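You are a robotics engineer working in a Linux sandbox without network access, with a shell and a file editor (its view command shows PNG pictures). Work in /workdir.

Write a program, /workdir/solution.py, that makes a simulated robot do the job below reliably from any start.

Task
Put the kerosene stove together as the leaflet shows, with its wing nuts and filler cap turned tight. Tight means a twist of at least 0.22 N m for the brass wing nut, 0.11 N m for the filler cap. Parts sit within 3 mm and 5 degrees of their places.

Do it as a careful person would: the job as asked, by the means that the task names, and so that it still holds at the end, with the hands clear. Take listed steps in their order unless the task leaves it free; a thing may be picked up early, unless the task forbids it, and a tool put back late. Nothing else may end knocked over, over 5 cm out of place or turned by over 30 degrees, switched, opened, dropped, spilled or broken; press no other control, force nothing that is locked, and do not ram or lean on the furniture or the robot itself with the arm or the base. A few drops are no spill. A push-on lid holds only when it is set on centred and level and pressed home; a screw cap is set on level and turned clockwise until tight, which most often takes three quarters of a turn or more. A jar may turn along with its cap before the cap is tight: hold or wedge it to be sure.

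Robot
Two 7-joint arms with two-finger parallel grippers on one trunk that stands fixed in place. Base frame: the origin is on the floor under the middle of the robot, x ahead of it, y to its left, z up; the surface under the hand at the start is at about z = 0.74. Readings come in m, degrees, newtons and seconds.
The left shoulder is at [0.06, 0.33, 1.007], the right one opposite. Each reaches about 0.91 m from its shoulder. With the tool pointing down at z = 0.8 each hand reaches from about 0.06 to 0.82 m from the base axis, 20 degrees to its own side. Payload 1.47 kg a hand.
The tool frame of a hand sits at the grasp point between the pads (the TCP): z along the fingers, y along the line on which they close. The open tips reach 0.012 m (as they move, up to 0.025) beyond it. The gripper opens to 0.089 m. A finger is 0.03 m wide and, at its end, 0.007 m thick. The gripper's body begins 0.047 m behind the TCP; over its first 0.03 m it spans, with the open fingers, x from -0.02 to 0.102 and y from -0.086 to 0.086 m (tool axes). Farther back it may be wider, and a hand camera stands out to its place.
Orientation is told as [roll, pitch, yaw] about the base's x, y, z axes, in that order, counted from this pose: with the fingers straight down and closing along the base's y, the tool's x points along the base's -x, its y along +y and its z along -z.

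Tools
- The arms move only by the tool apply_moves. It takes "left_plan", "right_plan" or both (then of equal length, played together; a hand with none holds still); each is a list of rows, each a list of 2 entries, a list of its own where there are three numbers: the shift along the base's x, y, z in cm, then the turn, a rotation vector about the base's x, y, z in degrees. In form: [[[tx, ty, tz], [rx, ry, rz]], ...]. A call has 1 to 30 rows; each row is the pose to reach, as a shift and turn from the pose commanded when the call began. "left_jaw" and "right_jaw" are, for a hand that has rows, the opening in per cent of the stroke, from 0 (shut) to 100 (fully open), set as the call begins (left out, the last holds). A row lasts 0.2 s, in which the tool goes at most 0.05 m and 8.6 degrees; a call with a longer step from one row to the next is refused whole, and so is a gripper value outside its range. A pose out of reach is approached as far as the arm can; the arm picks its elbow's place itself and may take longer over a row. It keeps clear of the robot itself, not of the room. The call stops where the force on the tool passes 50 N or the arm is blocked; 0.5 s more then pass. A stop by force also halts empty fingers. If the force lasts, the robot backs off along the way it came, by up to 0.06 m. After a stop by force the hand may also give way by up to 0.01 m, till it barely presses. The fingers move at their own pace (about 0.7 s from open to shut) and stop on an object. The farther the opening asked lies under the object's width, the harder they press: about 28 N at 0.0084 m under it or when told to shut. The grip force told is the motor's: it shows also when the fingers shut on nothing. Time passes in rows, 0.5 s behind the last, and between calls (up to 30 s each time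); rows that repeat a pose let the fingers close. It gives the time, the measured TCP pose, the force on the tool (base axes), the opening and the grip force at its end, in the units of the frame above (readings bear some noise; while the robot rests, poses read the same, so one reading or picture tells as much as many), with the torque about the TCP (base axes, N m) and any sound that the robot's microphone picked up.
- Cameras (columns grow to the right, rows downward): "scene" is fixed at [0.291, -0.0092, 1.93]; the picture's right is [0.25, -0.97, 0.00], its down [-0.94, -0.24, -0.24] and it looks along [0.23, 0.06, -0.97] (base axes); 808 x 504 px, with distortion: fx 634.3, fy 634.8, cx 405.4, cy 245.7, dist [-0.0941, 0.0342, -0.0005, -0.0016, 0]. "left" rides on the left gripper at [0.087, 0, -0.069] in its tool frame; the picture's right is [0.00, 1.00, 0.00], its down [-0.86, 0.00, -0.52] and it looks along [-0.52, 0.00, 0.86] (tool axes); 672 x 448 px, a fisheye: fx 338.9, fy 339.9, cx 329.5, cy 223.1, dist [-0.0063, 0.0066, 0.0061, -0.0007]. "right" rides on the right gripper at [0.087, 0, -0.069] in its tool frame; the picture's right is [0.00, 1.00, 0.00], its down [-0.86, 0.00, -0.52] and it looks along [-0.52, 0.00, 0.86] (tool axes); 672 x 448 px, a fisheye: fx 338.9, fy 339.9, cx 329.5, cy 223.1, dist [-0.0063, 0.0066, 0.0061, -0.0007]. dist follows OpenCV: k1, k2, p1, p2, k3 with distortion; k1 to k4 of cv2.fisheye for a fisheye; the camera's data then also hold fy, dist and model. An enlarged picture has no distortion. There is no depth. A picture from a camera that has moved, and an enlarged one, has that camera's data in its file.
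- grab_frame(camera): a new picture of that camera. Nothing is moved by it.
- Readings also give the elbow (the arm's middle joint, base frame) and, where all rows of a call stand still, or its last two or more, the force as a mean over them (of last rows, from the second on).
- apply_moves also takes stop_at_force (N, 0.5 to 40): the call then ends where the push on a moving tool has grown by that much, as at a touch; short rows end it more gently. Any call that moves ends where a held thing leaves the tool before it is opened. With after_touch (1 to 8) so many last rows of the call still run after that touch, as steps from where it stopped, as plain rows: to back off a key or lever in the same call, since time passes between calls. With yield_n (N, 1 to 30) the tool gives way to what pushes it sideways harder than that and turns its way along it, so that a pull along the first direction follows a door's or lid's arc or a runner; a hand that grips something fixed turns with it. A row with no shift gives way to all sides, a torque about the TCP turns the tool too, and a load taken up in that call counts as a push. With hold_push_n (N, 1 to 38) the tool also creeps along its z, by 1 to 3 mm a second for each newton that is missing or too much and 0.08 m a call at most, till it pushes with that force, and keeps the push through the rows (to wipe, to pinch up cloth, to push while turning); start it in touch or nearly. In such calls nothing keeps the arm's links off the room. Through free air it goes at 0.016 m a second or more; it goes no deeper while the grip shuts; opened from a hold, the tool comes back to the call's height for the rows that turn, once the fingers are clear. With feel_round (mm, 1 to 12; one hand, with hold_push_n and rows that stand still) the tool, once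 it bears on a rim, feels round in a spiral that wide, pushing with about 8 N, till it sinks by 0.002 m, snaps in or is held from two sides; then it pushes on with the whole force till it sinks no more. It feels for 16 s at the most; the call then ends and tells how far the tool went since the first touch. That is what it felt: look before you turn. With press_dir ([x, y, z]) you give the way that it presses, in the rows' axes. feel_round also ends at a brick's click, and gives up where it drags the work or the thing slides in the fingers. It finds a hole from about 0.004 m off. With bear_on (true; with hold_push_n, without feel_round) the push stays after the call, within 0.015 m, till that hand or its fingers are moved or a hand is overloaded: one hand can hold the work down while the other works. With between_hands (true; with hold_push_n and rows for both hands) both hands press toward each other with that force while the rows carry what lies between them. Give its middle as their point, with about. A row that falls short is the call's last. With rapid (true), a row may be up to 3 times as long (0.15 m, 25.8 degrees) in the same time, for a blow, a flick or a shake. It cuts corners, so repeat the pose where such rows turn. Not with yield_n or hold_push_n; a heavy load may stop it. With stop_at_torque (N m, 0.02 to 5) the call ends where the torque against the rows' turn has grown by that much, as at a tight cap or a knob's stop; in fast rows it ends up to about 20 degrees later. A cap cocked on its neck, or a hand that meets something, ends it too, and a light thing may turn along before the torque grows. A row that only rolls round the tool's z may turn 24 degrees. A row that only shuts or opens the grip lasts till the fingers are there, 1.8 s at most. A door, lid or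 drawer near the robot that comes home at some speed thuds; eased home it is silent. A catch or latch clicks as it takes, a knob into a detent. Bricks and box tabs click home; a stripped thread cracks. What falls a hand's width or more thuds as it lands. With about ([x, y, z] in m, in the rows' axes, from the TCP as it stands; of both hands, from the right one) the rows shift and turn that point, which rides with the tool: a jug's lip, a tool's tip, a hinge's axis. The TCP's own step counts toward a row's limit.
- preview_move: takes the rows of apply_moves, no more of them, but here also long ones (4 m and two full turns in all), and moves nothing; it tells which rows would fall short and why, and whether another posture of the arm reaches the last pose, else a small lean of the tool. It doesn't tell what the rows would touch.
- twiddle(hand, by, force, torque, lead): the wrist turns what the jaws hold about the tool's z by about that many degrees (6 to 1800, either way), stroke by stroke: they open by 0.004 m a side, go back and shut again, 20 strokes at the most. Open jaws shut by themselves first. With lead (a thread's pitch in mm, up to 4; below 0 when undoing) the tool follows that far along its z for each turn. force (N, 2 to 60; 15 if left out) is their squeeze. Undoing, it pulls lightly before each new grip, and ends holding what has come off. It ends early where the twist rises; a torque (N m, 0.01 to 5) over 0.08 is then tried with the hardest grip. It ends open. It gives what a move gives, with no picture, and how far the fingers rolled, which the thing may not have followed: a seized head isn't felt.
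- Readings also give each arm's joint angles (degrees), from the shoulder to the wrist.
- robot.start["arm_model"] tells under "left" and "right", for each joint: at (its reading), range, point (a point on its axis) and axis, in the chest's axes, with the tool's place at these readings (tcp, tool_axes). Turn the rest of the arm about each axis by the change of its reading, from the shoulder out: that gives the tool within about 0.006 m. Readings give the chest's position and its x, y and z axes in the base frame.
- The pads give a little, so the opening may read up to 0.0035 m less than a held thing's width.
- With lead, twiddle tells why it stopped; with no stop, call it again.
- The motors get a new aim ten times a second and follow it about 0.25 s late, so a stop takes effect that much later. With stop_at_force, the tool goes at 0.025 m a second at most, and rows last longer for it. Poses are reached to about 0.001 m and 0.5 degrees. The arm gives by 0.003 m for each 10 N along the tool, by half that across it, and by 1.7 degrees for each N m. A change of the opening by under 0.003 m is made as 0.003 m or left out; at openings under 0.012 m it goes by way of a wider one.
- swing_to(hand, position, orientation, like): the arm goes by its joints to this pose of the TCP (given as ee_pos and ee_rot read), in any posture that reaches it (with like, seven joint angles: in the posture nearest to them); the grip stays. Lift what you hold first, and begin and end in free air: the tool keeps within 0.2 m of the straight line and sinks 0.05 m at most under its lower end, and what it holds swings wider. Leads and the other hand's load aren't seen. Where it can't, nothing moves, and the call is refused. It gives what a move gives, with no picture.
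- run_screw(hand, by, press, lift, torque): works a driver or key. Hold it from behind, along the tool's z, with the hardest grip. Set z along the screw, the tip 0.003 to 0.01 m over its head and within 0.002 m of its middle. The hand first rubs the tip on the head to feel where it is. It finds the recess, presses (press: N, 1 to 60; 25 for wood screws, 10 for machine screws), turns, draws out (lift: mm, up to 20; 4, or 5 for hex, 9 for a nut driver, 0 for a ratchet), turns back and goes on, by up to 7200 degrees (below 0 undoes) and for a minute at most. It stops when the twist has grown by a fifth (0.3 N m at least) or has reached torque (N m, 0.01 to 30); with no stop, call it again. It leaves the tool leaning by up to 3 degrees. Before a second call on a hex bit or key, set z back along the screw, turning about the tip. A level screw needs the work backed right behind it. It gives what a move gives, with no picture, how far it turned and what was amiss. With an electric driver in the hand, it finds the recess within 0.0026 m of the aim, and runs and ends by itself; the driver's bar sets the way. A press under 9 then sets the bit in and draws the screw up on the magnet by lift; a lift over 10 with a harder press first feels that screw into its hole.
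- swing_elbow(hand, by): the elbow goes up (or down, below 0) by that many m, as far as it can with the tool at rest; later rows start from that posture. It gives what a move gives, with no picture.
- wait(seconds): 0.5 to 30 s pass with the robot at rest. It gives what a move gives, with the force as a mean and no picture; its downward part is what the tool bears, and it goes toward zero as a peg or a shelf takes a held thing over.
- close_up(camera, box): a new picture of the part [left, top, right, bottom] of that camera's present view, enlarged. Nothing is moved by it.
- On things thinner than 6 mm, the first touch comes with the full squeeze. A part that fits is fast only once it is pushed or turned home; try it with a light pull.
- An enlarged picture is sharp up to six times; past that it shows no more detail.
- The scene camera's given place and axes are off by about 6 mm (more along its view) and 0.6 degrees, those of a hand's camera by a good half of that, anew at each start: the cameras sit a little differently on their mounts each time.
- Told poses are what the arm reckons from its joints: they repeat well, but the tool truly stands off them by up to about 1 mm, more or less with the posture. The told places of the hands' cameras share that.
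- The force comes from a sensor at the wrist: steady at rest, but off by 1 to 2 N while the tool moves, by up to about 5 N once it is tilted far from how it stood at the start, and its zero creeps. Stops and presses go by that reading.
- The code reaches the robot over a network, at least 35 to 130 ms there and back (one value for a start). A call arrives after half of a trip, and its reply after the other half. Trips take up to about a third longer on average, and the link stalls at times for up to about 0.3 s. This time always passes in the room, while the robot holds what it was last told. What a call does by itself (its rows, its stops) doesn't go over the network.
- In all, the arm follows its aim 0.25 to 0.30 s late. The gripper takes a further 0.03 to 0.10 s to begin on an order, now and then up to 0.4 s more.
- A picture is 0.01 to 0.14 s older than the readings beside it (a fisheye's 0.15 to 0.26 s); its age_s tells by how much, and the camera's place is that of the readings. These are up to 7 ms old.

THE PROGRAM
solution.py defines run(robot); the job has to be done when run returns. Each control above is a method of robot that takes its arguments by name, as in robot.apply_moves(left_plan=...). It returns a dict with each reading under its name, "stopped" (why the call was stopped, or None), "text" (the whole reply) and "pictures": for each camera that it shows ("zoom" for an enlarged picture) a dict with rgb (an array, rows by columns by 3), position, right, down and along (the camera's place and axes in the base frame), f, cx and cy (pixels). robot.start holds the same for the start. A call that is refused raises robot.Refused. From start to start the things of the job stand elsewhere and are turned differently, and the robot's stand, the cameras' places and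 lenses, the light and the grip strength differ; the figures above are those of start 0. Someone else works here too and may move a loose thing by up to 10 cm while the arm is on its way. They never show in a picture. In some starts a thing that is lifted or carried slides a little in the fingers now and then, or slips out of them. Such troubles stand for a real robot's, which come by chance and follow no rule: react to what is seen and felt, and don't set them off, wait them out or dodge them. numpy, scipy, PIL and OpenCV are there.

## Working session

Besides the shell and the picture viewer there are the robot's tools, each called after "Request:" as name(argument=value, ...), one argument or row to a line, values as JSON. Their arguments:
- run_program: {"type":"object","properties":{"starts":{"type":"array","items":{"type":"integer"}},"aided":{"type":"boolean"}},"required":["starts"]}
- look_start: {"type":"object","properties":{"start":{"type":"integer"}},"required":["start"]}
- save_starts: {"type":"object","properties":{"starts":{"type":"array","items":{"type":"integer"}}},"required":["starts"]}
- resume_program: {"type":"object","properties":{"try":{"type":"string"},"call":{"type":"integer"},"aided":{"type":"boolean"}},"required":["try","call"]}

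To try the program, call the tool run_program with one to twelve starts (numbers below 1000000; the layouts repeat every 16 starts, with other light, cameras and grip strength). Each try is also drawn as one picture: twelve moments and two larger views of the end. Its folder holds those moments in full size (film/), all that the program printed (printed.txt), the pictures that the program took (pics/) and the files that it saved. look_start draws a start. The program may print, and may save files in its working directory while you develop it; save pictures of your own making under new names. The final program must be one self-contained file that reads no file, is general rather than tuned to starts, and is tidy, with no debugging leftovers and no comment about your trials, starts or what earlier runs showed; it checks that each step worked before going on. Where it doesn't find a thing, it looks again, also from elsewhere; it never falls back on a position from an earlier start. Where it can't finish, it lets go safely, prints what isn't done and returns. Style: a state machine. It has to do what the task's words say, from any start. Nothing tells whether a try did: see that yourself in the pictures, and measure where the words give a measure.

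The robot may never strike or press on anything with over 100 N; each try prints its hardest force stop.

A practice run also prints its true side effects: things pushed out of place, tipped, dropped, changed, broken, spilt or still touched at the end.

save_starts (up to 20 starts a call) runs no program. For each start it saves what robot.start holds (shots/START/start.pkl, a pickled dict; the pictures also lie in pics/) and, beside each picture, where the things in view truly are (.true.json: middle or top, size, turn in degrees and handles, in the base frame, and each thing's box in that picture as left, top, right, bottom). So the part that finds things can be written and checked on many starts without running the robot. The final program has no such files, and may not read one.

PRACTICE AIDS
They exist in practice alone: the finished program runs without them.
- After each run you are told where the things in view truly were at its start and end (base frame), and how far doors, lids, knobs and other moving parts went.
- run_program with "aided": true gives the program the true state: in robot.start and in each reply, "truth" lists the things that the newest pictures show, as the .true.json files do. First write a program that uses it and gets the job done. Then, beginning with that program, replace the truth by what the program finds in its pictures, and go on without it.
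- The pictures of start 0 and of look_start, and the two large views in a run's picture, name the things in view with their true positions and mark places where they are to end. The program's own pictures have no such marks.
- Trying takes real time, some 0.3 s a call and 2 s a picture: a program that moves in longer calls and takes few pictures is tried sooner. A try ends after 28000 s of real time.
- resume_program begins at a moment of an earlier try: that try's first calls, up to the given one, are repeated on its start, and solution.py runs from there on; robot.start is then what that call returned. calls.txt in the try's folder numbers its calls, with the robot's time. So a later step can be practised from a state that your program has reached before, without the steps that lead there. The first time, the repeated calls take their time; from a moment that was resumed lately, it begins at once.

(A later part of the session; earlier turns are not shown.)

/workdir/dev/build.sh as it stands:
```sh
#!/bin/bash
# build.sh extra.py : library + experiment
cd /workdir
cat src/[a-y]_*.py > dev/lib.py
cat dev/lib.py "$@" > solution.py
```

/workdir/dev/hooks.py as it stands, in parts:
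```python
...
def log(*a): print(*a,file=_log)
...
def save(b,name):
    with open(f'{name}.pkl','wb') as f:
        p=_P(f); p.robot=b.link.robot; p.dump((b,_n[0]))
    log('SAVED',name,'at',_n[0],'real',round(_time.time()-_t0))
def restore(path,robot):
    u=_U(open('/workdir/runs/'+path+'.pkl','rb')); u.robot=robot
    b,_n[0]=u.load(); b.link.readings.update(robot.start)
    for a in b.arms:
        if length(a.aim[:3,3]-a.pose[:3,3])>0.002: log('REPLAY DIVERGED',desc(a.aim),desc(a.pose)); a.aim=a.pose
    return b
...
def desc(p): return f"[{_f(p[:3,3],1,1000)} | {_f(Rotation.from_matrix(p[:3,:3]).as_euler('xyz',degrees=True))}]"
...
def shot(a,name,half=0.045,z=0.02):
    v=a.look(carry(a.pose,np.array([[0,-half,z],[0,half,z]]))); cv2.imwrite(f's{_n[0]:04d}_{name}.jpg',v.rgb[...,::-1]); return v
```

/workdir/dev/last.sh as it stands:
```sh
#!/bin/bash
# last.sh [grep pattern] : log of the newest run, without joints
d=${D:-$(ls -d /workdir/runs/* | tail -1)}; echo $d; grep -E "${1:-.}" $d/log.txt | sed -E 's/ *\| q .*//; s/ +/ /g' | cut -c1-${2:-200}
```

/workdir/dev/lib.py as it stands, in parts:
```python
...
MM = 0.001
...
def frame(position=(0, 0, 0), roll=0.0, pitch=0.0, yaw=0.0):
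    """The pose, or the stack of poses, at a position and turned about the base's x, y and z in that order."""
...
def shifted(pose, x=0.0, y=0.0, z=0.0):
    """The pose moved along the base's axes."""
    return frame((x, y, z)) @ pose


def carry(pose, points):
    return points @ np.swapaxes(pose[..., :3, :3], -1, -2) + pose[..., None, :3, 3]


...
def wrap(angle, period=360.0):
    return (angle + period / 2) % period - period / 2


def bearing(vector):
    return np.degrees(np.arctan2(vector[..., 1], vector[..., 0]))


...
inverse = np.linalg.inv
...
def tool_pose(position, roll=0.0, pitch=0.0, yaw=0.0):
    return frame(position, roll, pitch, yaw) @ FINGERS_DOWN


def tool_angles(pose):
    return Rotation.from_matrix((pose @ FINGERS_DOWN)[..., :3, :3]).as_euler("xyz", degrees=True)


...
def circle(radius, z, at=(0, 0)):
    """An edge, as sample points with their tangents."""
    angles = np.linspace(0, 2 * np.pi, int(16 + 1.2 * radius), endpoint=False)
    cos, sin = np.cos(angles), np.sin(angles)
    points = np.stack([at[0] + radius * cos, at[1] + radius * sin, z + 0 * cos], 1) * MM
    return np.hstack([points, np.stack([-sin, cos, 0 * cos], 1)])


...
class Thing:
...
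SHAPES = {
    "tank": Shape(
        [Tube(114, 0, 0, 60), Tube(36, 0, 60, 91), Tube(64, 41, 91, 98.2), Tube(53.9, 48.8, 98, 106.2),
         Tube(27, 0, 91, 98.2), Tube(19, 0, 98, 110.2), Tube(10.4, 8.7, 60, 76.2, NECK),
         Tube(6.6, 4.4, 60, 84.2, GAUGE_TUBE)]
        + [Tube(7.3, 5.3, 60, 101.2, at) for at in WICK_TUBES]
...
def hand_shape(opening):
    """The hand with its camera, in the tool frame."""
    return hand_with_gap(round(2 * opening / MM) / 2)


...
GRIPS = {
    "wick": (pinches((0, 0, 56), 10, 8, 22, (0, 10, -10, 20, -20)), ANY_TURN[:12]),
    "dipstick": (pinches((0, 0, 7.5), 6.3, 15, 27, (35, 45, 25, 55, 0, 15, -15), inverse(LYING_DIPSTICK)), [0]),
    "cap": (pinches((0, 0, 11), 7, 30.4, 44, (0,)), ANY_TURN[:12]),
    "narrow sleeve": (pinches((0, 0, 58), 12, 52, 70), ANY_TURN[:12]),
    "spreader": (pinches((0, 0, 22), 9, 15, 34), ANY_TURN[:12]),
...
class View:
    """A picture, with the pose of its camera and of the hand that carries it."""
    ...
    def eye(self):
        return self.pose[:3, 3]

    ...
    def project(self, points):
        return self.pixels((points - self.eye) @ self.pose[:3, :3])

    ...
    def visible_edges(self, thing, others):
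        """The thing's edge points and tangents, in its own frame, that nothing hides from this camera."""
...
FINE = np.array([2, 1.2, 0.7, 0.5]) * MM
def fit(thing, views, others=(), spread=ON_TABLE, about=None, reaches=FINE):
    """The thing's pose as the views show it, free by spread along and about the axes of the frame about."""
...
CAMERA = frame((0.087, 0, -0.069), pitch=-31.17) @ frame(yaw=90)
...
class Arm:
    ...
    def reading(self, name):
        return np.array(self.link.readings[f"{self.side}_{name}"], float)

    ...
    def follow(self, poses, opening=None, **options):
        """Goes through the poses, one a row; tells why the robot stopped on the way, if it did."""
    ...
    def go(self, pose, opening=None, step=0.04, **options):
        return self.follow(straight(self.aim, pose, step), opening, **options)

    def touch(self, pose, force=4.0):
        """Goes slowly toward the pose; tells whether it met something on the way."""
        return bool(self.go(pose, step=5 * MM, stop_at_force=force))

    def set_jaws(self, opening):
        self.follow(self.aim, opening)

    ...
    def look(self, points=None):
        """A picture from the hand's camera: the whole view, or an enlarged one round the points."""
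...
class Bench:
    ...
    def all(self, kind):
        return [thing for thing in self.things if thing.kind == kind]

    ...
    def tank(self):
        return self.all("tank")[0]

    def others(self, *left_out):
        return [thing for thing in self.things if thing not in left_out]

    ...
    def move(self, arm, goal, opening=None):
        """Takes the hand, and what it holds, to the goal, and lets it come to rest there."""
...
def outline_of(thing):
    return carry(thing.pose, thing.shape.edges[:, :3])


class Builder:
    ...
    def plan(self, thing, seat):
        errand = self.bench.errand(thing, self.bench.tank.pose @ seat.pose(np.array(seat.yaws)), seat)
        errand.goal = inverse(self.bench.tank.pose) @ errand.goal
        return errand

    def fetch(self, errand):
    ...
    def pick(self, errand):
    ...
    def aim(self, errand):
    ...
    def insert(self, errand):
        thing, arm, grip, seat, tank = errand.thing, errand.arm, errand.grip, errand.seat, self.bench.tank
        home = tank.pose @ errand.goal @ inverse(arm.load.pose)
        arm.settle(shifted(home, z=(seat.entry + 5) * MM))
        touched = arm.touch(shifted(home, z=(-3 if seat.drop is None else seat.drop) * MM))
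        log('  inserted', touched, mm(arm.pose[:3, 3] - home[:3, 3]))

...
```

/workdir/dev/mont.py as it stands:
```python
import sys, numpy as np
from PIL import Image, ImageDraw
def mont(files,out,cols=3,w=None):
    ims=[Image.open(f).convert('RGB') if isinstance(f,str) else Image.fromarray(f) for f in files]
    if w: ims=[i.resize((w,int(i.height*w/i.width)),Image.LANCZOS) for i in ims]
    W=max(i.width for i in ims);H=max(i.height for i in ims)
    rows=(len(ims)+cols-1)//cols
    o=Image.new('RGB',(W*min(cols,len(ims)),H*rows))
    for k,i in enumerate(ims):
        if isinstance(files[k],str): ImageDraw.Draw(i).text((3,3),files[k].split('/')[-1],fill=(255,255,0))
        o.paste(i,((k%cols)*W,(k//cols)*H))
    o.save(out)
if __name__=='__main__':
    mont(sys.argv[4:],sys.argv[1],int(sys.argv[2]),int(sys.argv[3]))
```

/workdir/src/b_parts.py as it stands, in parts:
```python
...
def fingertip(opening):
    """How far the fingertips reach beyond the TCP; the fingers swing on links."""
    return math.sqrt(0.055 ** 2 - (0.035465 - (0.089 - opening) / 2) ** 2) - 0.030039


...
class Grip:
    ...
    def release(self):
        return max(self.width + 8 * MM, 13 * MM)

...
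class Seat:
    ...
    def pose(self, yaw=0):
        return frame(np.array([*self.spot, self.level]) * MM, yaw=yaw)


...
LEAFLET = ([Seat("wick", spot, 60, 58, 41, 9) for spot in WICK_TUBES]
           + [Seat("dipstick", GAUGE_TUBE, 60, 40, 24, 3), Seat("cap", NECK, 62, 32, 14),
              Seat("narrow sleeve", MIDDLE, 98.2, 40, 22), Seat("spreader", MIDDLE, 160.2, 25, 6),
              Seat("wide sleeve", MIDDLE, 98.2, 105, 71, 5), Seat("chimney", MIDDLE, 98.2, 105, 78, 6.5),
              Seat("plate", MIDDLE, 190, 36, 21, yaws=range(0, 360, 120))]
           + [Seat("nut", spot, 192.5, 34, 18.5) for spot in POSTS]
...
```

```bash
cd /workdir && dev/last.sh . 150; d=$(ls -d runs/* | tail -1); python dev/mont.py v/a.png 4 420 $(ls $d/*.jpg | sort -k1.20)
```

```text
/workdir/runs/024_start0
PLAN plate left 0.0 [ -1.4267 -0.0038 101.6017] [-1.5193 0.0048 45.8186]
#47 t86 l2 jaw=73 P652.5,509.3,856.7 R-1.3,-0.2,101.4 F-0.4,0.2,-0.1 T-0.02,-0.05,0.00 w64.6/0
 found plate [565.0,491.4,740.3 | 0.1,0.0,101.5] moved [-0.1 0.1 -0.1] M(0.78,363)
#49 t86 l1 P652.5,509.3,856.6 R-1.2,-0.2,101.4 F-0.2,0.2,0.0 T-0.02,-0.03,0.00 w64.6/0
#50 t91 l20 force=4 P652.4,509.3,760.7 R-1.2,-0.2,101.5 F0.1,0.1,0.8 T0.01,0.02,0.00 w64.6/0 the force on the tool changed by as much
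#51 t92 l1 P653.1,509.5,762.6 R-1.3,-0.2,101.4 F0.4,0.3,0.3 T-0.04,0.05,-0.01 w64.6/0
#52 t94 l1 jaw=0 P653.0,509.4,762.5 R-1.1,-0.2,101.4 F-0.2,0.0,1.3 T-0.11,0.50,-0.01 w57.6/28
#53 t96 l5 P652.8,509.5,857.1 R-1.6,-0.2,101.5 F0.0,0.3,-2.9 T0.01,-0.22,0.00 w57.6/28
#54 t100 l16 P628.9,117.1,987.0 R-1.5,0.2,45.9 F0.1,0.3,-2.9 T-0.20,-0.17,-0.01 w57.6/28
 in hand [-0.2,-0.1,-0.7 | -0.1,0.2,-0.0] M(0.70,368)
 tank [564.1,179.6,739.6 | 0.0,-0.0,-74.0] M(0.63,302)
#57 t101 l1 P628.7,117.5,977.8 R-1.6,-0.1,45.9 F0.2,0.4,-2.7 T-0.21,-0.13,0.00 w57.6/28
#58 t102 l1 P628.6,117.5,977.4 R-1.6,0.0,45.9 F0.2,0.2,-2.7 T-0.19,-0.14,0.00 w57.6/28
#59 t103 l1 P628.6,117.5,977.4 R-1.6,-0.1,45.9 F0.2,0.2,-2.7 T-0.19,-0.13,0.00 w57.6/27
#60 t104 l1 P628.0,116.9,976.8 R-1.6,-0.1,45.9 F0.0,0.3,-2.7 T-0.19,-0.16,0.00 w57.6/28
#61 t104 l1 P628.0,117.0,976.8 R-1.6,-0.1,45.9 F-0.1,0.4,-2.6 T-0.20,-0.18,0.00 w57.6/28
#62 t105 l1 P628.3,117.6,977.2 R-1.6,-0.1,45.9 F0.0,0.3,-2.9 T-0.20,-0.17,0.00 w57.6/27
#63 t107 l6 force=4 P628.8,117.5,952.6 R-1.2,-0.1,46.0 F-0.1,0.4,-1.0 T0.03,0.10,0.06 w57.6/28 the force on the tool changed by as much
 inserted True [0.6 0.1 1.3]
#65 t109 l1 jaw=74.2 P627.8,117.3,952.6 R-1.5,-0.5,46.0 F-0.3,0.4,-0.4 T-0.05,-0.05,0.01 w65.9/0
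#66 t110 l3 P627.5,117.0,1002.5 R-1.4,-0.3,45.9 F-0.3,-0.6,-0.3 T0.08,-0.04,-0.01 w65.9/0
 seated [-1.1,0.8,-1.4 | 0.4,0.6,-0.0] M(0.76,322)
SAVED plate at 67 real 57
PLAN nut left 2.624829329071721 [ 0.0001 0.0003 36.6994] [ 0.0087 0.0172 136.0088]
#68 t114 l12 jaw=29.2 P365.2,89.3,861.8 R-0.2,0.0,36.8 F0.0,0.3,0.1 T-0.04,0.00,0.00 w25.9/0
 found nut [366.7,88.9,740.0 | -0.0,0.0,38.7] moved [-0.2 -0.4 0. ] M(0.80,129)
#70 t115 l1 P365.4,89.1,862.1 R-0.2,-0.1,38.6 F-0.4,0.2,0.0 T-0.01,-0.05,0.00 w25.9/0
#71 t116 l1 P366.8,88.5,862.1 R-0.2,-0.1,38.6 F0.1,0.1,-0.2 T0.00,0.02,0.00 w25.9/0
#72 t120 l19 force=4 P366.3,88.5,766.9 R-0.2,0.0,38.6 F0.2,0.2,0.0 T-0.02,0.04,0.00 w25.9/0
#73 t121 l1 jaw=0 P366.2,88.5,766.8 R-0.2,0.0,38.6 F0.2,0.3,0.0 T-0.03,0.04,0.00 w14.4/28
#74 t123 l5 P365.9,88.5,862.7 R-0.3,0.0,38.6 F0.2,0.0,-0.2 T0.01,0.03,0.00 w14.4/28
#75 t127 l19 P495.0,245.8,992.6 R-0.7,-0.1,135.8 F-0.1,0.0,-0.3 T0.00,-0.02,0.00 w14.4/28
 in hand [2.2,0.0,-1.0 | 0.2,-2.1,0.1] M(0.72,237)
 tank [564.3,180.0,739.6 | 0.0,-0.0,-74.2] M(0.81,450)
#78 t128 l1 P493.9,248.4,981.2 R-0.5,2.2,135.7 F-0.3,-0.1,-0.3 T0.01,-0.06,0.00 w14.4/28
#79 t130 l6 force=4 P493.8,248.6,976.2 R-0.4,2.2,135.7 F0.0,-0.1,-0.3 T-0.04,-0.03,0.00 w14.4/28 the force on the tool changed by as much
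 inserted True [-0.1 -0. 18.5]
#81 t131 l1 jaw=25.3 P493.9,248.6,976.2 R-0.4,2.2,135.7 F0.0,0.1,-0.3 T-0.02,-0.01,0.00 w22.4/0
#82 t132 l3 P493.6,248.8,1026.6 R-0.4,2.2,135.7 F-0.3,0.2,-0.3 T-0.02,-0.04,-0.01 w22.4/0
 seated [-0.5,-0.3,-0.1 | -0.7,-0.2,1.7] M(0.47,72)
SAVED nut at 83 real 90
```

View /workdir/v/a.png

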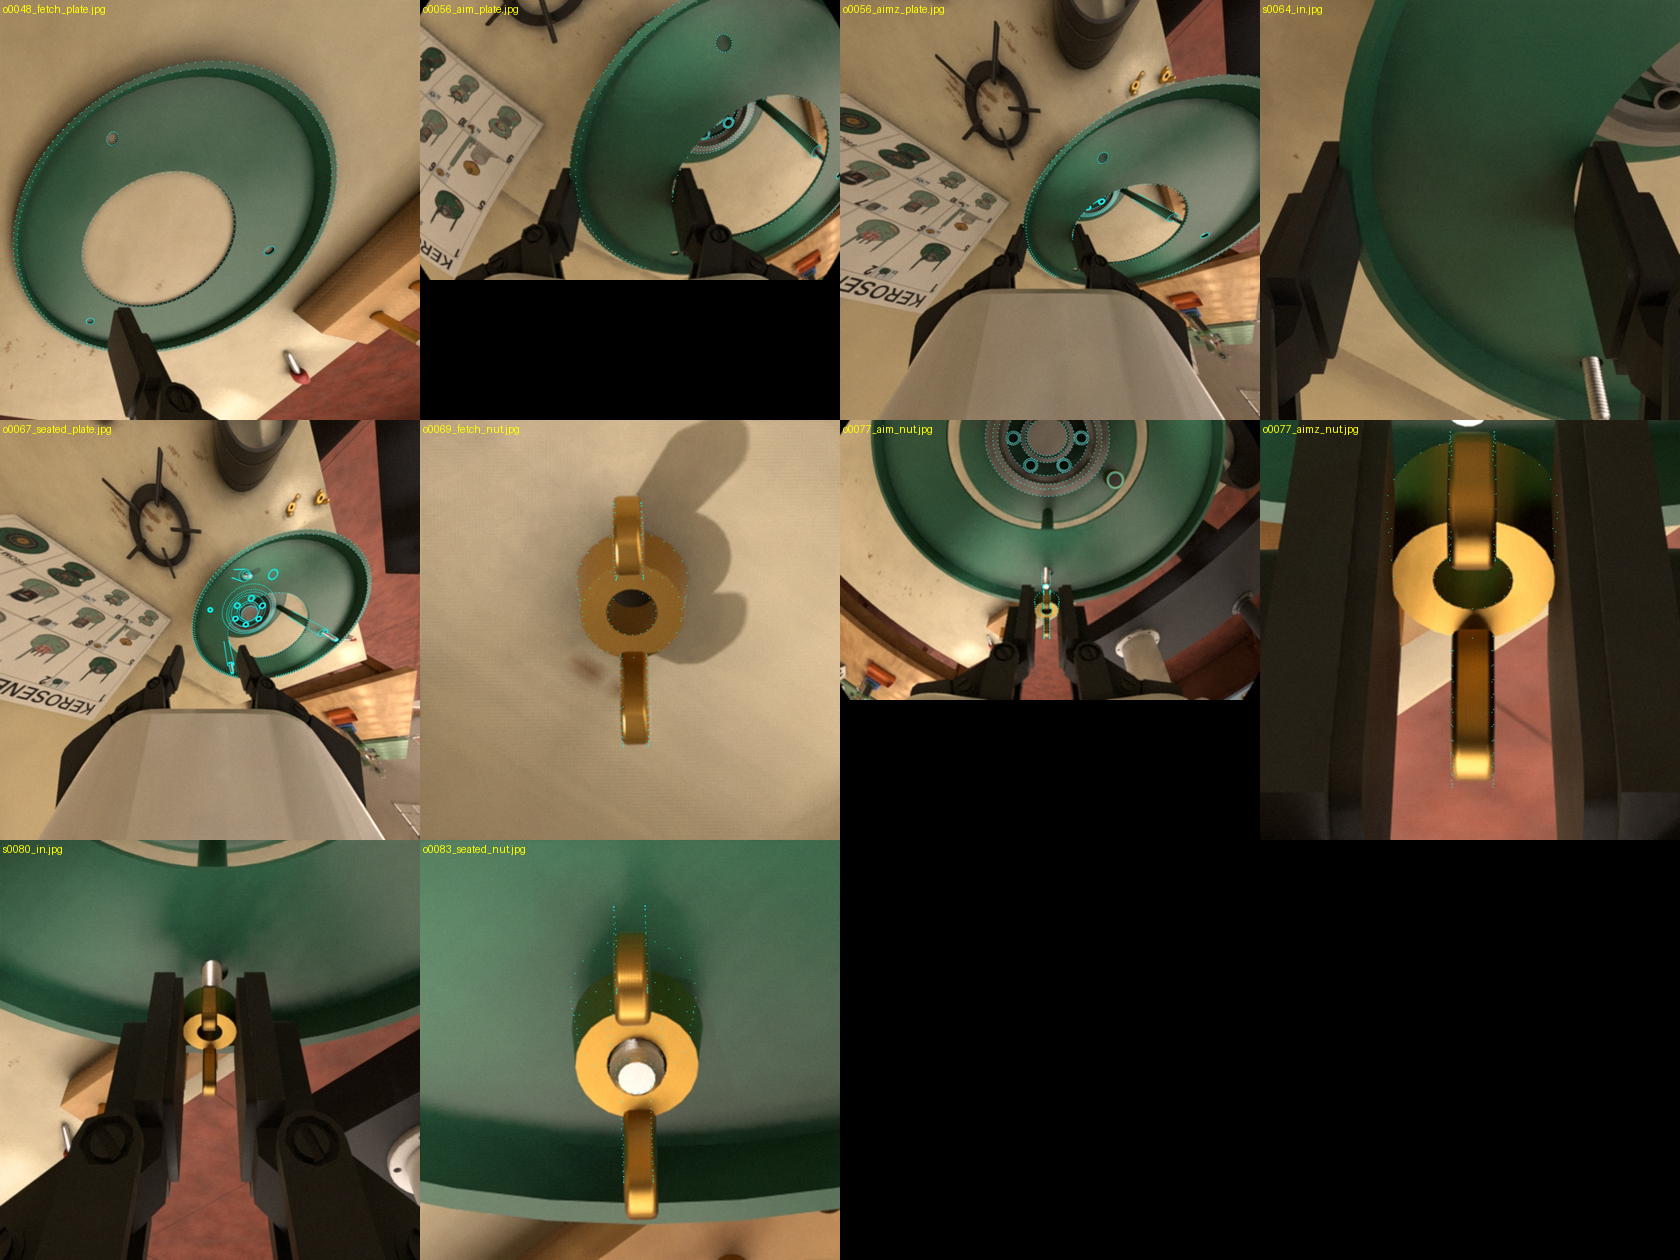

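```bash
cd /workdir && cat > dev/e16.py <<'E'
def run(robot):
    b=restore('024_start0/nut',robot); a=b.arms[0]; B=b.bench; nut=B.all('nut')[-1]; tank=B.tank
    home=tank.pose@LEAFLET[14].pose()
    nut.pose=shifted(nut.pose,z=6.5*MM)
    v=a.look(outline_of(nut)); nut.pose,m=fit(nut,[v],B.others(nut),(0.5*MM,0.5*MM,3*MM,1,1,10)); log('nut',desc(inverse(home)@nut.pose),m)
    heading=bearing(home[:3,3]-a.shoulder); mid=heading+180
    y0=mid+wrap(bearing(nut.pose[:3,0])-mid-90,180)+90
    at=lambda yaw,z: tool_pose(home[:3,3]+(0,0,z*MM+fingertip(0.008)),0,0,yaw)
    B.move(a,at(y0,35),0.02); a.go(at(y0,19)); a.set_jaws(0.008)
    z=6.5
    for k in range(20):
        a.touch(at(y0,6),3); z=(a.pose[2,3]-at(0,9)[2,3])/MM; log('stroke',k,'height',round(z,1))
        if k==0: shot(a,'slot',0.03)
        rows=[at(y0-t,z+10.5) for t in np.linspace(0,190,17)]
        if a.follow(rows+rows[-1:],stop_at_torque=0.15): break
        a.follow([at(y0-190,z+12.5)]*3+[at(y0-t,z+12.5) for t in np.linspace(190,0,10)[1:]],0.04); a.set_jaws(0.008)
    for k in range(14):
        a.follow([a.aim@frame(yaw=3)]*3)
        if abs(a.reading('wrist_torque')[2])>0.55: break
    shot(a,'tight',0.03)
    a.follow([a.aim@frame(yaw=-8)]*2); a.touch(shifted(a.aim,z=-0.005),3); log('height',(a.pose[2,3]-at(0,9)[2,3])/MM)
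    a.set_jaws(0.02); a.go(shifted(a.aim,z=0.05))
    save(b,'tight')
    seat=LEAFLET[16]; th=B.all('pan ring')[0]
    e=b.plan(th,seat); log('PLAN',seat.kind,e.arm.side,e.effort,tool_angles(e.thing.pose@e.grip.pose),tool_angles(b.bench.tank.pose@e.goal@e.grip.pose))
    b.fetch(e); b.pick(e); b.aim(e); b.insert(e); shot(e.arm,'in'); b.release(e)
E
dev/build.sh dev/hooks.py dev/e16.py
```

```text
(no output)
```

Request:
resume_program(
  try="runs/024_start0",
  call=83,
)

```text
start 0: the program ran to its end; ended at 406 s after 165 calls; force stops 0; side effects: none; picture: runs/025_start0/film.png
truly, at the start (base frame, m): stove tank middle [0.564, 0.18, 0.845], turned -74.0 degrees; stove wick middle [0.374, 0.5, 0.778], turned -93.0 degrees; stove wick middle [0.372, 0.468, 0.778], turned -93.0 degrees; stove wick middle [0.371, 0.436, 0.778], turned -93.0 degrees; stove wick middle [0.369, 0.404, 0.778], turned -93.0 degrees; stove wick middle [0.368, 0.372, 0.778], turned -93.0 degrees; stove wick middle [0.366, 0.34, 0.778], turned -93.0 degrees; fuel dipstick middle [0.347, 0.596, 0.746], turned -128.0 degrees; narrow flame sleeve middle [0.434, -0.197, 0.774], turned -118.0 degrees; flame spreader middle [0.531, -0.257, 0.754], turned 176.0 degrees; wide flame sleeve middle [0.505, -0.381, 0.779], turned 106.0 degrees; stove chimney middle [0.384, -0.048, 0.782], turned -88.0 degrees; stove top plate middle [0.565, 0.492, 0.746], turned 102.0 degrees; pan ring middle [0.605, -0.1, 0.76], turned -84.0 degrees; brass wing nut middle [0.392, 0.222, 0.749], turned -74.0 degrees; brass wing nut middle [0.366, 0.089, 0.749], turned -141.0 degrees
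truly, at the end (base frame, m): stove tank middle [0.564, 0.18, 0.845], turned -74.0 degrees; stove wick middle [0.374, 0.5, 0.778], turned -93.0 degrees; stove wick middle [0.372, 0.468, 0.778], turned -93.0 degrees; stove wick middle [0.371, 0.436, 0.778], turned -93.0 degrees; stove wick middle [0.369, 0.404, 0.778], turned -93.0 degrees; stove wick middle [0.368, 0.372, 0.778], turned -93.0 degrees; stove wick middle [0.366, 0.34, 0.778], turned -93.0 degrees; fuel dipstick middle [0.347, 0.596, 0.746], turned -128.0 degrees; narrow flame sleeve middle [0.434, -0.197, 0.774], turned -118.0 degrees; flame spreader middle [0.531, -0.257, 0.754], turned 176.0 degrees; wide flame sleeve middle [0.505, -0.381, 0.779], turned 106.0 degrees; stove chimney middle [0.384, -0.048, 0.782], turned -88.0 degrees; stove top plate middle [0.599, 0.427, 0.746], turned 87.0 degrees; pan ring middle [0.583, 0.157, 0.863], turned 47.0 degrees; brass wing nut middle [0.392, 0.222, 0.749], turned -74.0 degrees; brass wing nut middle [0.366, 0.089, 0.749], turned -141.0 degrees
```

```bash
cd /workdir && dev/last.sh . 130 | grep -v -E "jaw=8.99|jaw=44|force=3"; d=$(ls -d runs/* | tail -1); python dev/mont.py v/a.png 4 420 $(ls $d/*.jpg | sort -k1.20)
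```

```text
/workdir/runs/025_start0
REPLAY DIVERGED [493.8,248.6,1026.2 | -179.6,-2.2,-44.3] [537.5,525.6,1035.4 | 179.5,-0.7,-4.4]
nut [0.2,0.1,6.6 | -0.0,-0.6,-149.9] M(0.14,17)
#85 t137 l20 jaw=22.5 P495.2,246.7,991.6 R0.2,0.1,-44.1 F-0.1,0.1,0.1 T-0.02,-0.02,-0.01 w19.8/0
#86 t137 l1 P494.9,247.1,975.2 R0.1,0.2,-44.1 F-0.2,0.1,0.1 T0.00,-0.03,0.01 w19.8/0
stroke 0 height -3.1
#90 t144 l15 torque=0.15 P495.0,246.9,964.4 R0.0,0.1,149.8 F-0.1,0.3,-0.1 T-0.03,-0.02,-0.01 w8.0/0
#91 t145 l3 torque=0.15 P494.6,247.6,964.4 R0.0,0.1,126.1 F-0.1,0.3,-0.2 T-0.04,-0.01,0.00 w8.0/0
stroke 1 height -3.1
#96 t154 l15 torque=0.15 P495.5,247.2,963.8 R-0.1,0.1,149.8 F-0.3,0.2,-0.2 T-0.02,-0.05,0.01 w8.0/0
#97 t156 l3 torque=0.15 P495.5,247.3,963.9 R-0.1,0.1,125.9 F0.1,-0.2,-0.2 T0.04,0.01,0.00 w8.0/0
stroke 2 height -3.0
#102 t165 l15 torque=0.15 P495.2,247.3,964.2 R0.2,0.0,149.6 F-0.2,0.6,-0.5 T-0.08,-0.04,0.00 w8.0/0
#103 t166 l3 torque=0.15 P495.1,247.1,964.3 R0.2,0.0,125.9 F-0.4,0.1,-0.2 T-0.01,-0.05,-0.01 w8.0/0
stroke 3 height -2.9
#108 t176 l15 torque=0.15 P495.1,246.9,964.4 R0.1,0.0,149.5 F0.1,0.1,-0.3 T-0.01,0.01,-0.01 w8.3/0
#109 t177 l3 torque=0.15 P495.1,247.1,964.4 R0.1,0.0,125.9 F-0.2,0.0,0.2 T0.01,-0.03,0.00 w8.3/0
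stroke 4 height -3.9
#114 t187 l15 torque=0.15 P494.9,246.9,963.3 R0.0,-0.1,149.7 F0.0,0.2,-0.2 T-0.02,0.00,0.01 w9.0/0
#115 t188 l3 torque=0.15 P494.9,246.9,963.3 R0.0,-0.1,125.9 F-0.2,-0.1,0.0 T0.03,-0.03,-0.01 w9.0/0
stroke 5 height -2.8
#120 t197 l15 torque=0.15 P495.1,247.3,964.2 R0.3,0.0,149.7 F-0.1,0.0,-0.4 T0.01,-0.02,0.00 w7.7/0
#121 t199 l3 torque=0.15 P494.9,247.2,964.3 R0.3,0.0,126.1 F0.2,-0.1,-0.2 T0.03,0.02,0.00 w7.7/0
stroke 6 height -3.7
#126 t208 l15 torque=0.15 P494.8,247.4,963.4 R0.2,-0.1,149.6 F0.1,-0.2,0.1 T0.04,0.01,0.00 w7.0/0
#127 t209 l3 torque=0.15 P495.6,247.1,963.4 R0.2,-0.1,125.9 F-0.1,0.1,-0.3 T-0.01,-0.02,0.00 w7.0/0
stroke 7 height -3.5
#132 t219 l15 torque=0.15 P495.3,247.3,963.4 R0.1,-0.1,149.5 F-0.1,0.2,-0.4 T-0.02,-0.02,0.01 w8.3/0
#133 t220 l3 torque=0.15 P495.2,247.1,963.4 R0.1,-0.1,126.1 F-0.3,0.3,-0.2 T-0.04,-0.04,0.00 w8.3/0
stroke 8 height -3.4
#138 t230 l15 torque=0.15 P495.4,247.0,963.4 R0.1,0.0,149.5 F-0.4,0.2,-0.1 T-0.01,-0.05,0.00 w7.0/0
#139 t231 l3 torque=0.15 P495.4,247.0,963.5 R0.1,0.0,125.8 F-0.2,0.2,-0.1 T-0.01,-0.04,0.01 w7.0/0
stroke 9 height -3.5
#144 t241 l15 torque=0.15 P495.1,246.9,963.8 R0.0,-0.1,149.6 F-0.2,0.2,-0.4 T-0.02,-0.04,0.00 w9.0/0
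#145 t242 l3 torque=0.15 P495.1,247.2,963.9 R0.0,-0.1,125.9 F-0.5,0.7,-0.3 T-0.10,-0.08,0.01 w9.0/0
stroke 10 height -3.3
#150 t251 l15 torque=0.15 P495.3,246.8,963.8 R0.3,0.1,149.4 F0.0,0.3,-0.3 T-0.03,0.00,0.00 w7.0/0
#151 t252 l3 torque=0.15 P495.2,247.0,963.9 R0.2,0.1,125.8 F-0.3,0.3,-0.3 T-0.04,-0.04,0.00 w7.0/0
stroke 11 height -3.0
#156 t262 l15 torque=0.15 P495.0,246.9,964.0 R0.2,0.0,149.4 F-0.1,0.4,-0.2 T-0.05,-0.02,0.01 w9.0/0
#157 t264 l3 torque=0.15 P495.0,247.1,964.0 R0.2,0.1,126.0 F-0.2,0.3,-0.3 T-0.02,-0.03,0.00 w9.0/0
stroke 12 height -3.3
#162 t273 l15 torque=0.15 P495.0,247.0,963.7 R0.1,0.0,149.5 F0.0,0.4,-0.2 T-0.04,0.01,0.00 w8.0/0
#163 t274 l3 torque=0.15 P495.0,247.3,963.7 R0.1,0.0,126.0 F-0.1,0.1,-0.3 T0.00,-0.01,0.01 w8.0/0
stroke 13 height -3.2
#168 t284 l15 torque=0.15 P495.1,247.0,963.9 R0.0,-0.1,149.6 F-0.2,0.5,-0.4 T-0.05,-0.03,0.01 w8.0/0
#169 t285 l3 torque=0.15 P495.2,247.4,963.9 R0.0,-0.1,125.9 F-0.1,0.3,-0.3 T-0.03,-0.02,0.00 w8.0/0
stroke 14 height -3.1
#174 t294 l15 torque=0.15 P495.1,247.2,963.9 R-0.1,-0.1,149.8 F-0.2,0.3,-0.1 T-0.03,-0.03,0.00 w8.0/0
#175 t295 l3 torque=0.15 P495.1,247.5,964.0 R-0.1,-0.1,126.1 F-0.2,0.4,-0.3 T-0.05,-0.02,0.00 w8.0/0
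stroke 15 height -3.1
#180 t305 l15 torque=0.15 P494.9,246.7,964.2 R0.2,0.1,149.7 F0.1,0.6,-0.4 T-0.07,0.01,0.00 w8.0/0
#181 t306 l3 torque=0.15 P495.0,246.9,964.2 R0.2,0.1,126.1 F-0.1,0.5,-0.5 T-0.05,-0.02,0.00 w8.0/0
stroke 16 height -2.9
#186 t316 l15 torque=0.15 P495.0,246.9,964.2 R0.1,0.1,149.6 F-0.3,0.4,-0.2 T-0.04,-0.05,0.00 w7.7/0
#187 t317 l3 torque=0.15 P495.1,247.4,964.3 R0.1,0.1,125.9 F-0.1,0.4,-0.1 T-0.05,-0.01,0.00 w7.7/0
stroke 17 height -3.4
#192 t326 l15 torque=0.15 P494.8,247.0,963.6 R0.1,0.1,149.7 F0.0,0.5,-0.5 T-0.06,-0.01,0.00 w7.7/0
#193 t328 l3 torque=0.15 P494.8,247.2,963.7 R0.1,0.1,125.9 F-0.1,0.4,-0.2 T-0.04,-0.01,0.00 w7.7/0
stroke 18 height -3.4
#198 t337 l15 torque=0.15 P495.3,247.1,963.6 R0.0,0.1,149.5 F0.0,0.5,-0.4 T-0.04,-0.01,-0.01 w7.0/0
#199 t338 l3 torque=0.15 P495.2,247.1,963.7 R0.0,0.1,126.1 F-0.2,0.4,-0.1 T-0.04,-0.03,0.00 w7.0/0
stroke 19 height -3.2
#204 t347 l15 torque=0.15 P495.1,247.0,963.9 R-0.1,0.1,149.8 F0.0,0.5,-0.2 T-0.06,0.00,0.00 w9.0/0
#205 t349 l3 torque=0.15 P495.2,247.5,963.9 R-0.1,0.1,126.1 F-0.2,0.2,-0.5 T-0.02,-0.03,0.00 w9.0/0
#209 t355 l3 P495.1,247.0,966.1 R0.3,0.0,-47.1 F0.0,0.8,-0.3 T-0.10,0.00,-0.01 w8.0/0
#210 t356 l3 P495.1,247.0,966.1 R0.3,0.0,-49.8 F-0.1,0.6,-0.1 T-0.07,-0.02,0.00 w8.0/0
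#211 t358 l3 P495.1,246.9,966.1 R0.3,0.0,-52.8 F0.1,0.6,-0.4 T-0.06,0.01,-0.01 w8.0/0
#212 t359 l3 P495.1,247.0,966.1 R0.3,0.0,-55.7 F-0.5,0.4,-0.3 T-0.04,-0.08,-0.01 w8.0/0
#213 t360 l3 P495.1,247.0,966.1 R0.3,0.0,-58.9 F-0.2,0.3,-0.2 T-0.03,-0.04,0.00 w8.0/0
#214 t361 l3 P495.1,246.9,966.1 R0.3,0.0,-62.1 F-0.3,0.2,-0.4 T-0.02,-0.05,-0.01 w8.0/0
#215 t362 l3 P495.1,246.9,966.1 R0.3,0.0,-65.0 F-0.3,0.4,-0.4 T-0.03,-0.05,0.00 w8.0/0
#216 t364 l3 P495.1,246.9,966.1 R0.3,0.0,-67.8 F0.0,0.8,-0.4 T-0.11,-0.01,0.00 w8.0/0
#217 t365 l3 P495.1,246.9,966.1 R0.2,0.0,-70.9 F-0.3,0.3,-0.6 T-0.03,-0.04,0.00 w8.0/0
#218 t366 l3 P495.1,246.9,966.1 R0.2,0.0,-73.9 F-0.2,0.4,-0.2 T-0.04,-0.03,0.00 w8.0/0
#219 t368 l3 P495.1,246.9,966.1 R0.2,0.0,-77.1 F0.0,0.4,-0.4 T-0.03,-0.01,0.00 w8.0/0
#220 t369 l3 P495.1,246.9,966.1 R0.2,0.0,-80.0 F-0.4,0.3,-0.7 T-0.02,-0.07,-0.01 w8.0/0
#221 t370 l3 P495.0,246.9,966.0 R0.2,0.0,-83.0 F-0.2,0.1,-0.7 T0.00,-0.03,0.00 w8.0/0
#222 t371 l3 P495.0,246.8,966.1 R0.2,0.0,-85.9 F0.1,0.5,-0.6 T-0.06,0.01,0.00 w8.0/0
#224 t372 l2 P495.0,246.8,966.1 R0.2,0.0,-78.0 F0.1,0.5,-0.2 T-0.06,0.02,0.00 w8.0/0
height -5.153953265554012
#226 t375 l1 jaw=22.5 P495.2,246.8,960.6 R0.2,0.0,-78.0 F0.0,0.4,-0.3 T-0.04,-0.01,0.00 w19.8/0
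#227 t376 l2 P494.6,247.0,1011.2 R0.2,0.0,-78.0 F-0.2,0.3,-0.4 T-0.02,-0.03,0.00 w19.8/0
SAVED tight at 227 real 263
PLAN pan ring left 0.02686103427832265 [ 0.0072 0.0061 132.1252] [ 0.0125 -0.016 -92.2325]
#228 t381 l23 jaw=24.7 P574.2,-55.7,885.9 R0.1,0.0,132.2 F0.2,0.5,-0.2 T-0.06,0.03,-0.01 w22.7/0
 found pan ring [603.5,-91.9,739.8 | 0.0,-0.0,60.3] moved [-1.6 -1.7 -0.1] M(0.67,231)
#230 t382 l1 P572.3,-57.4,886.4 R0.1,0.1,132.2 F0.1,0.5,-0.4 T-0.04,0.02,0.00 w22.7/0
#231 t383 l1 P572.8,-58.3,886.2 R0.1,0.1,132.2 F-0.2,0.6,-0.3 T-0.06,-0.03,0.00 w22.7/0
#232 t388 l19 force=4 P572.2,-58.5,791.0 R0.1,0.1,132.2 F-0.4,0.3,0.0 T-0.02,-0.07,-0.01 w22.7/0
#233 t389 l1 jaw=0 P572.3,-58.2,790.9 R0.1,0.1,132.3 F-0.2,0.7,-0.2 T-0.05,-0.10,0.05 w6.1/28
#234 t390 l5 P572.0,-57.6,885.7 R0.1,-0.2,132.2 F-0.2,0.6,-3.7 T0.05,0.06,0.00 w6.1/27
#235 t396 l23 P562.1,134.2,1012.9 R0.2,0.1,-92.3 F0.2,0.7,-3.5 T-0.22,0.03,0.00 w6.1/28
 in hand [0.1,-0.2,-1.0 | 0.1,-1.6,0.2] M(0.35,185)
 tank [564.1,179.9,739.4 | 0.0,-0.0,-74.1] M(0.79,1346)
#238 t398 l2 P562.8,133.0,986.9 R0.3,1.6,-91.9 F-0.1,0.4,-3.4 T-0.19,-0.03,0.00 w6.1/28
#239 t398 l1 P562.5,133.0,986.7 R0.3,1.6,-91.9 F-0.1,0.3,-3.4 T-0.16,-0.02,0.00 w6.1/28
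#240 t399 l1 P562.5,134.2,986.5 R0.3,1.6,-91.9 F0.1,0.6,-3.5 T-0.20,0.01,-0.01 w6.1/28
#241 t400 l1 P562.5,134.1,986.5 R0.3,1.6,-91.9 F0.0,0.6,-3.5 T-0.20,0.00,0.00 w6.1/28
#242 t401 l1 P562.7,133.0,986.5 R0.3,1.6,-91.9 F0.0,0.6,-3.5 T-0.19,0.00,0.00 w6.1/28
#243 t402 l1 P562.7,133.2,986.5 R0.3,1.6,-91.9 F0.1,0.7,-3.6 T-0.22,0.01,0.00 w6.1/28
#244 t403 l3 force=4 P562.0,133.3,972.7 R0.3,1.6,-91.9 F-0.2,0.4,-3.3 T-0.17,-0.03,-0.01 w6.1/28
 inserted False [-0.5 -0.2 -3.4]
#246 t404 l1 jaw=15.7 P562.1,133.3,972.8 R0.3,1.6,-91.9 F0.0,0.5,-0.3 T-0.05,0.00,-0.02 w14.1/0
#247 t406 l3 P561.8,133.3,1023.2 R0.3,1.6,-91.9 F0.0,0.4,-0.5 T-0.04,0.00,-0.01 w14.1/0
 seated [0.6,-0.7,-1.0 | -1.2,-0.2,-0.6] M(0.11,36)
```

View /workdir/v/a.png

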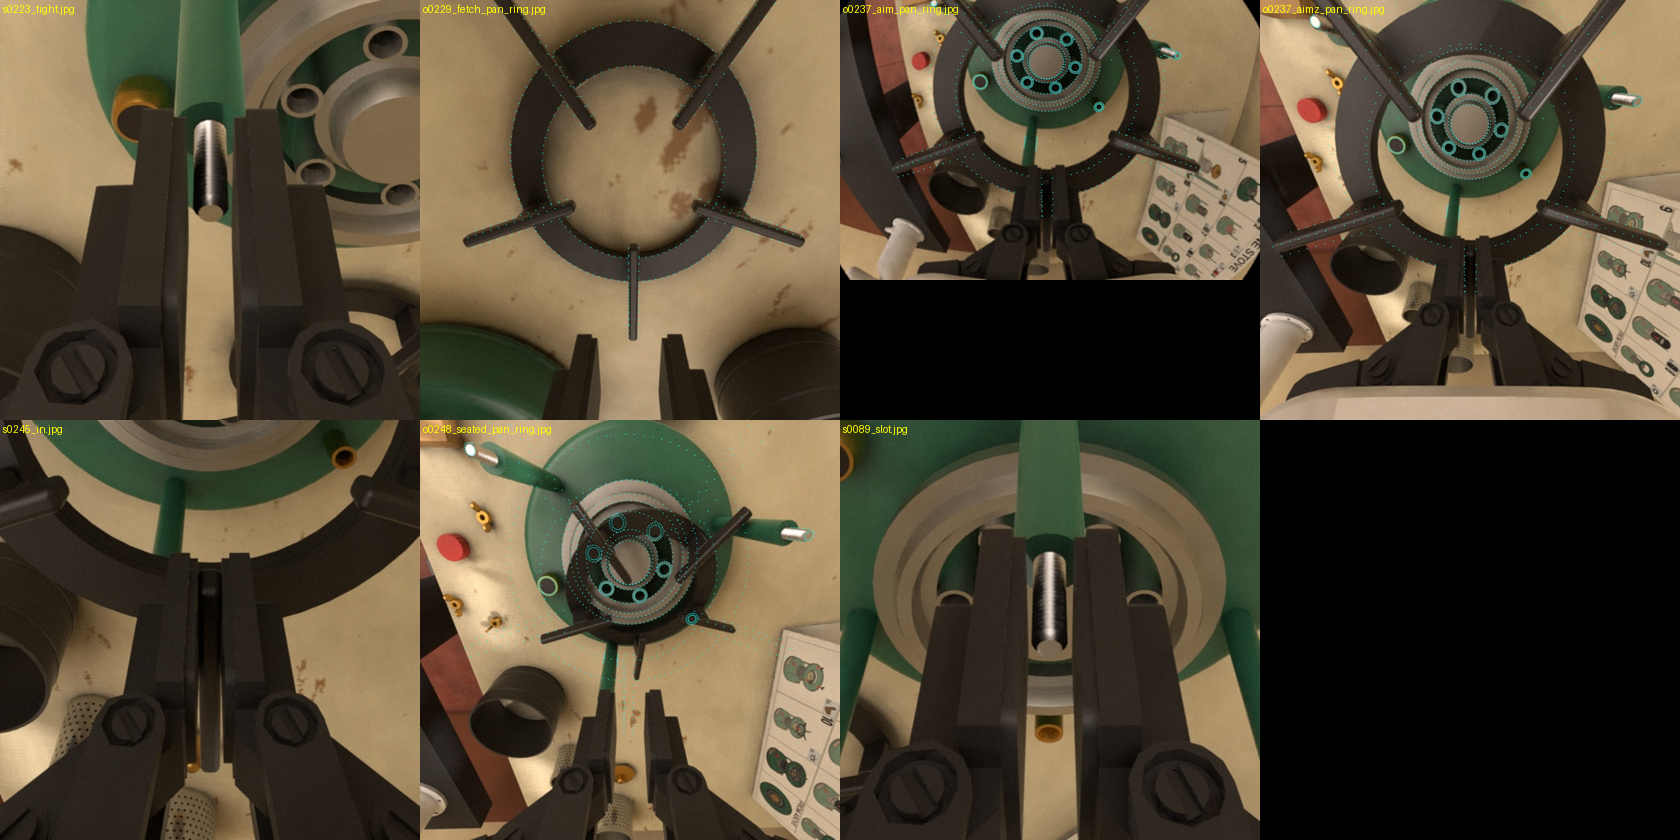

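```bash
cd /workdir && python dev/mont.py v/a.png 2 900 runs/025_start0/o0237_aim_pan_ring.jpg runs/025_start0/o0229_fetch_pan_ring.jpg; ls runs/025_start0/pics | tail -12
```

```text
262_zoom.json
262_zoom.png
268_zoom.json
268_zoom.png
276_left.json
276_left.png
277_zoom.json
277_zoom.png
286_zoom.json
286_zoom.png
289_zoom.json
289_zoom.png
```

View /workdir/v/a.png

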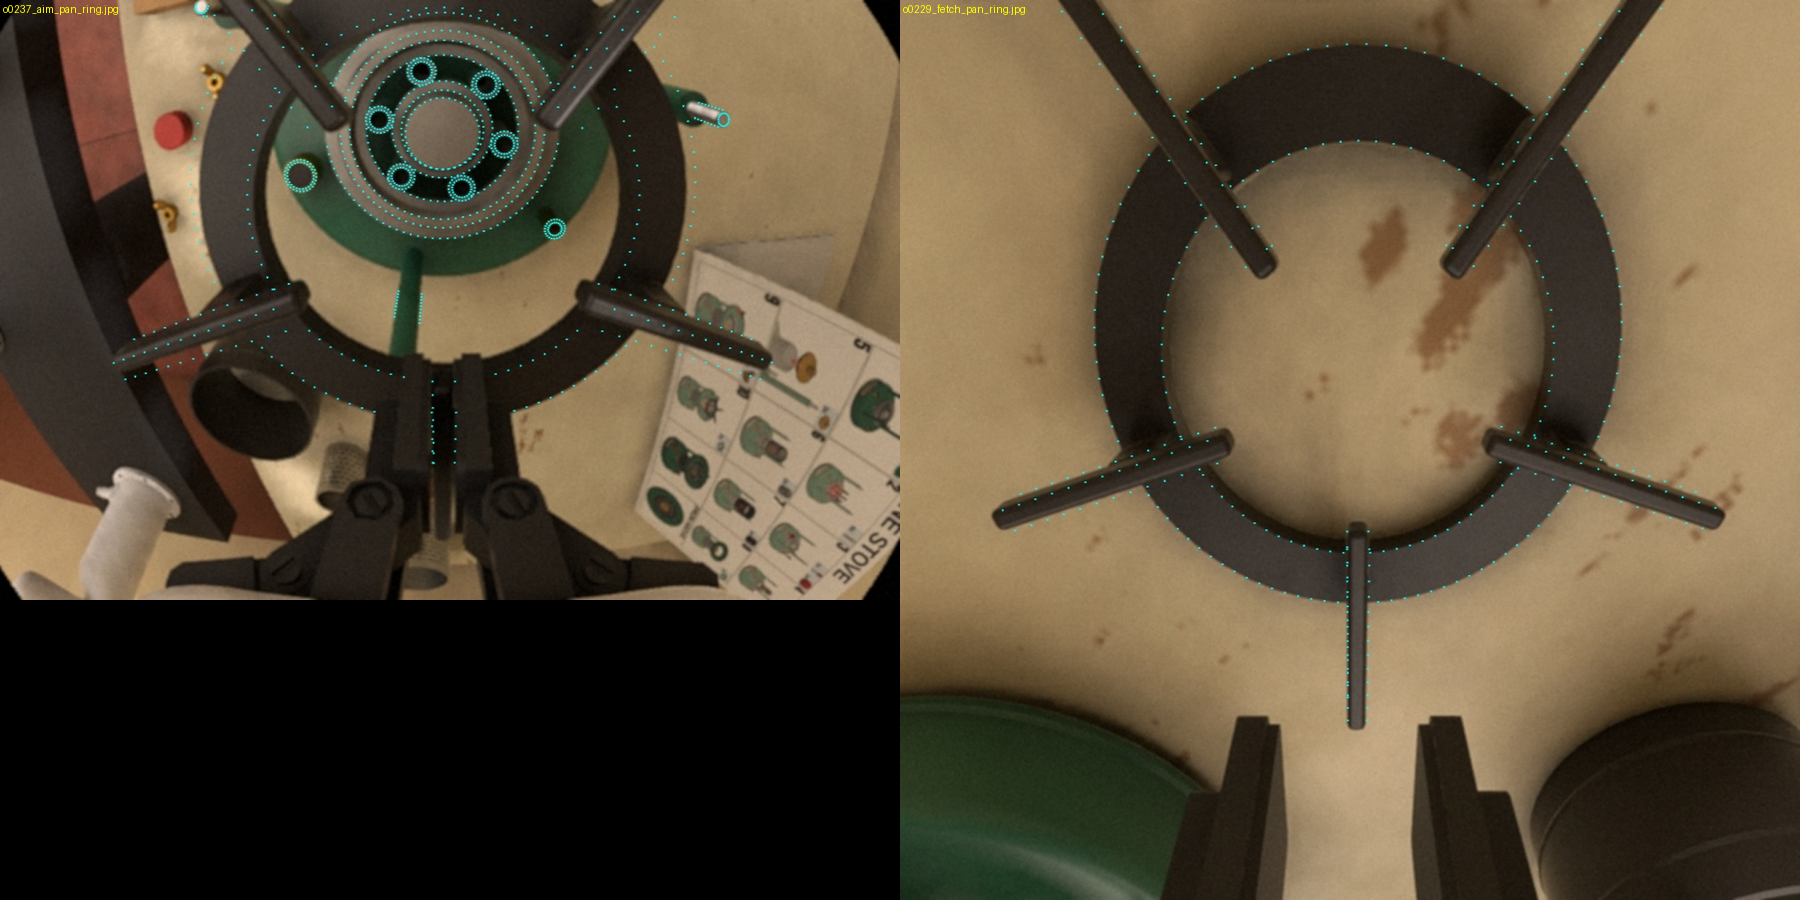

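```bash
cd /workdir && cat runs/025_start0/pics/276_left.json | head -c 900; echo; cat > dev/pv.py <<'E'
# offline views from a run's pics folder
import sys, json, glob
sys.path.insert(0,'/workdir/dev')
from lib import *
from PIL import Image
np.set_printoptions(precision=2,suppress=True,linewidth=170)
def desc(p): return f"[{(p[:3,3]*1000).round(1)} | {Rotation.from_matrix(p[:3,:3]).as_euler('xyz',degrees=True).round(2)}]"
def load(path,mount=np.eye(4),opening=0.03):
    j=json.load(open(path+'.json')); j=j.get('camera',j) if isinstance(j.get('camera'),dict) else j
    j['rgb']=np.array(Image.open(path+'.png').convert('RGB')); 
    if 'f' not in j: j['f']=j['fx']
    return View(j,None,mount,None)
def draw(v,things,others=(),scale=2):
    im=cv2.resize(v.rgb,None,fx=scale,fy=scale,interpolation=cv2.INTER_CUBIC)
    for t in things:
        e=v.visible_edges(t,[o for o in others if o is not t])
        for u in v.project(carry(t.pose,e[:,:3])): cv2.circle(im,tuple((((u+0.5)*scale-0.5)*16).round().astype(int).tolist()),14,(0,255,255),-1,cv2.LINE_AA,4)
    return im
E
cat > dev/t.py <<'E'
import sys; sys.path.insert(0,'dev')
from pv import *
mount=frame((0,-1.5*MM,-0.7*MM),-0.11,-0.22,0.13)
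vs=[load('runs/025_start0/pics/276_left',mount),load('runs/025_start0/pics/277_zoom',mount)]
tool=vs[0].told@inverse(CAMERA); print(desc(tool))
for v in vs: v.hand=Thing('hand',hand_shape(0.006),tool)
for g in GRIPS['pan ring'][0][:2]:
  P=tool@inverse(g.pose); pad=tool@frame((0,0,0.018))
  for p in (0,4,8,-4,-8):
    t=Thing('pan ring',SHAPES['pan ring'],pad@frame(pitch=p)@inverse(pad)@P)
    pose,m=fit(t,vs,[],(1.5*MM,0.5*MM,1.5*MM,1,4,1),pad,np.r_[4*MM,3*MM,FINE]); print(p,desc(inverse(pad)@pose@inverse(P)@pad),m)
E
python dev/t.py
```

```text
{"position": [0.5651, 0.2206, 1.083], "right": [0.9992, -0.0399, 0.0043], "down": [-0.0364, -0.8564, 0.515], "along": [-0.0168, -0.5147, -0.8572], "f": 338.9, "cx": 329.5, "cy": 223.1, "fy": 339.9, "dist": [-0.0063, 0.0066, 0.0061, -0.0007], "model": "fisheye", "age_s": 0.21}
[[ 561.9  133.9 1013.7] | [179.75  -0.17  87.72]]
0 [[-0.7  0.1  1.5] | [ 0.06 -3.85 -0.11]] Match(share=0.5488721804511278, count=292)
4 [[-0.3  0.1 -1.3] | [ 0.45  1.96 -0.3 ]] Match(share=0.27091633466135456, count=136)
8 [[ 0.7 -0.1  1. ] | [1.03 9.85 0.77]] Match(share=0.21042471042471042, count=109)
-4 [[0.6 0.3 0.9] | [ 0.32 -5.21 -0.11]] Match(share=0.5703703703703704, count=308)
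-8 [[-0.5 -0.2  3.1] | [ 1.28 -5.68  0.07]] Match(share=0.4514991181657848, count=256)
0 [[-1.6 -0.3  1. ] | [-0.26  0.73 -0.93]] Match(share=0.1417910447761194, count=57)
4 [[ 0.  -0.3  0.3] | [-0.55  0.37 -1.4 ]] Match(share=0.15841584158415842, count=64)
8 [[ 0.  -0.2 -0.3] | [-0.97  9.43 -1.28]] Match(share=0.14878048780487804, count=61)
-4 [[-0.4 -0.1 -0.2] | [ 0.3  -4.02 -0.62]] Match(share=0.1510791366906475, count=63)
-8 [[-0.7 -0.3 -0.2] | [-0.67 -8.49 -0.68]] Match(share=0.16097560975609757, count=66)
```

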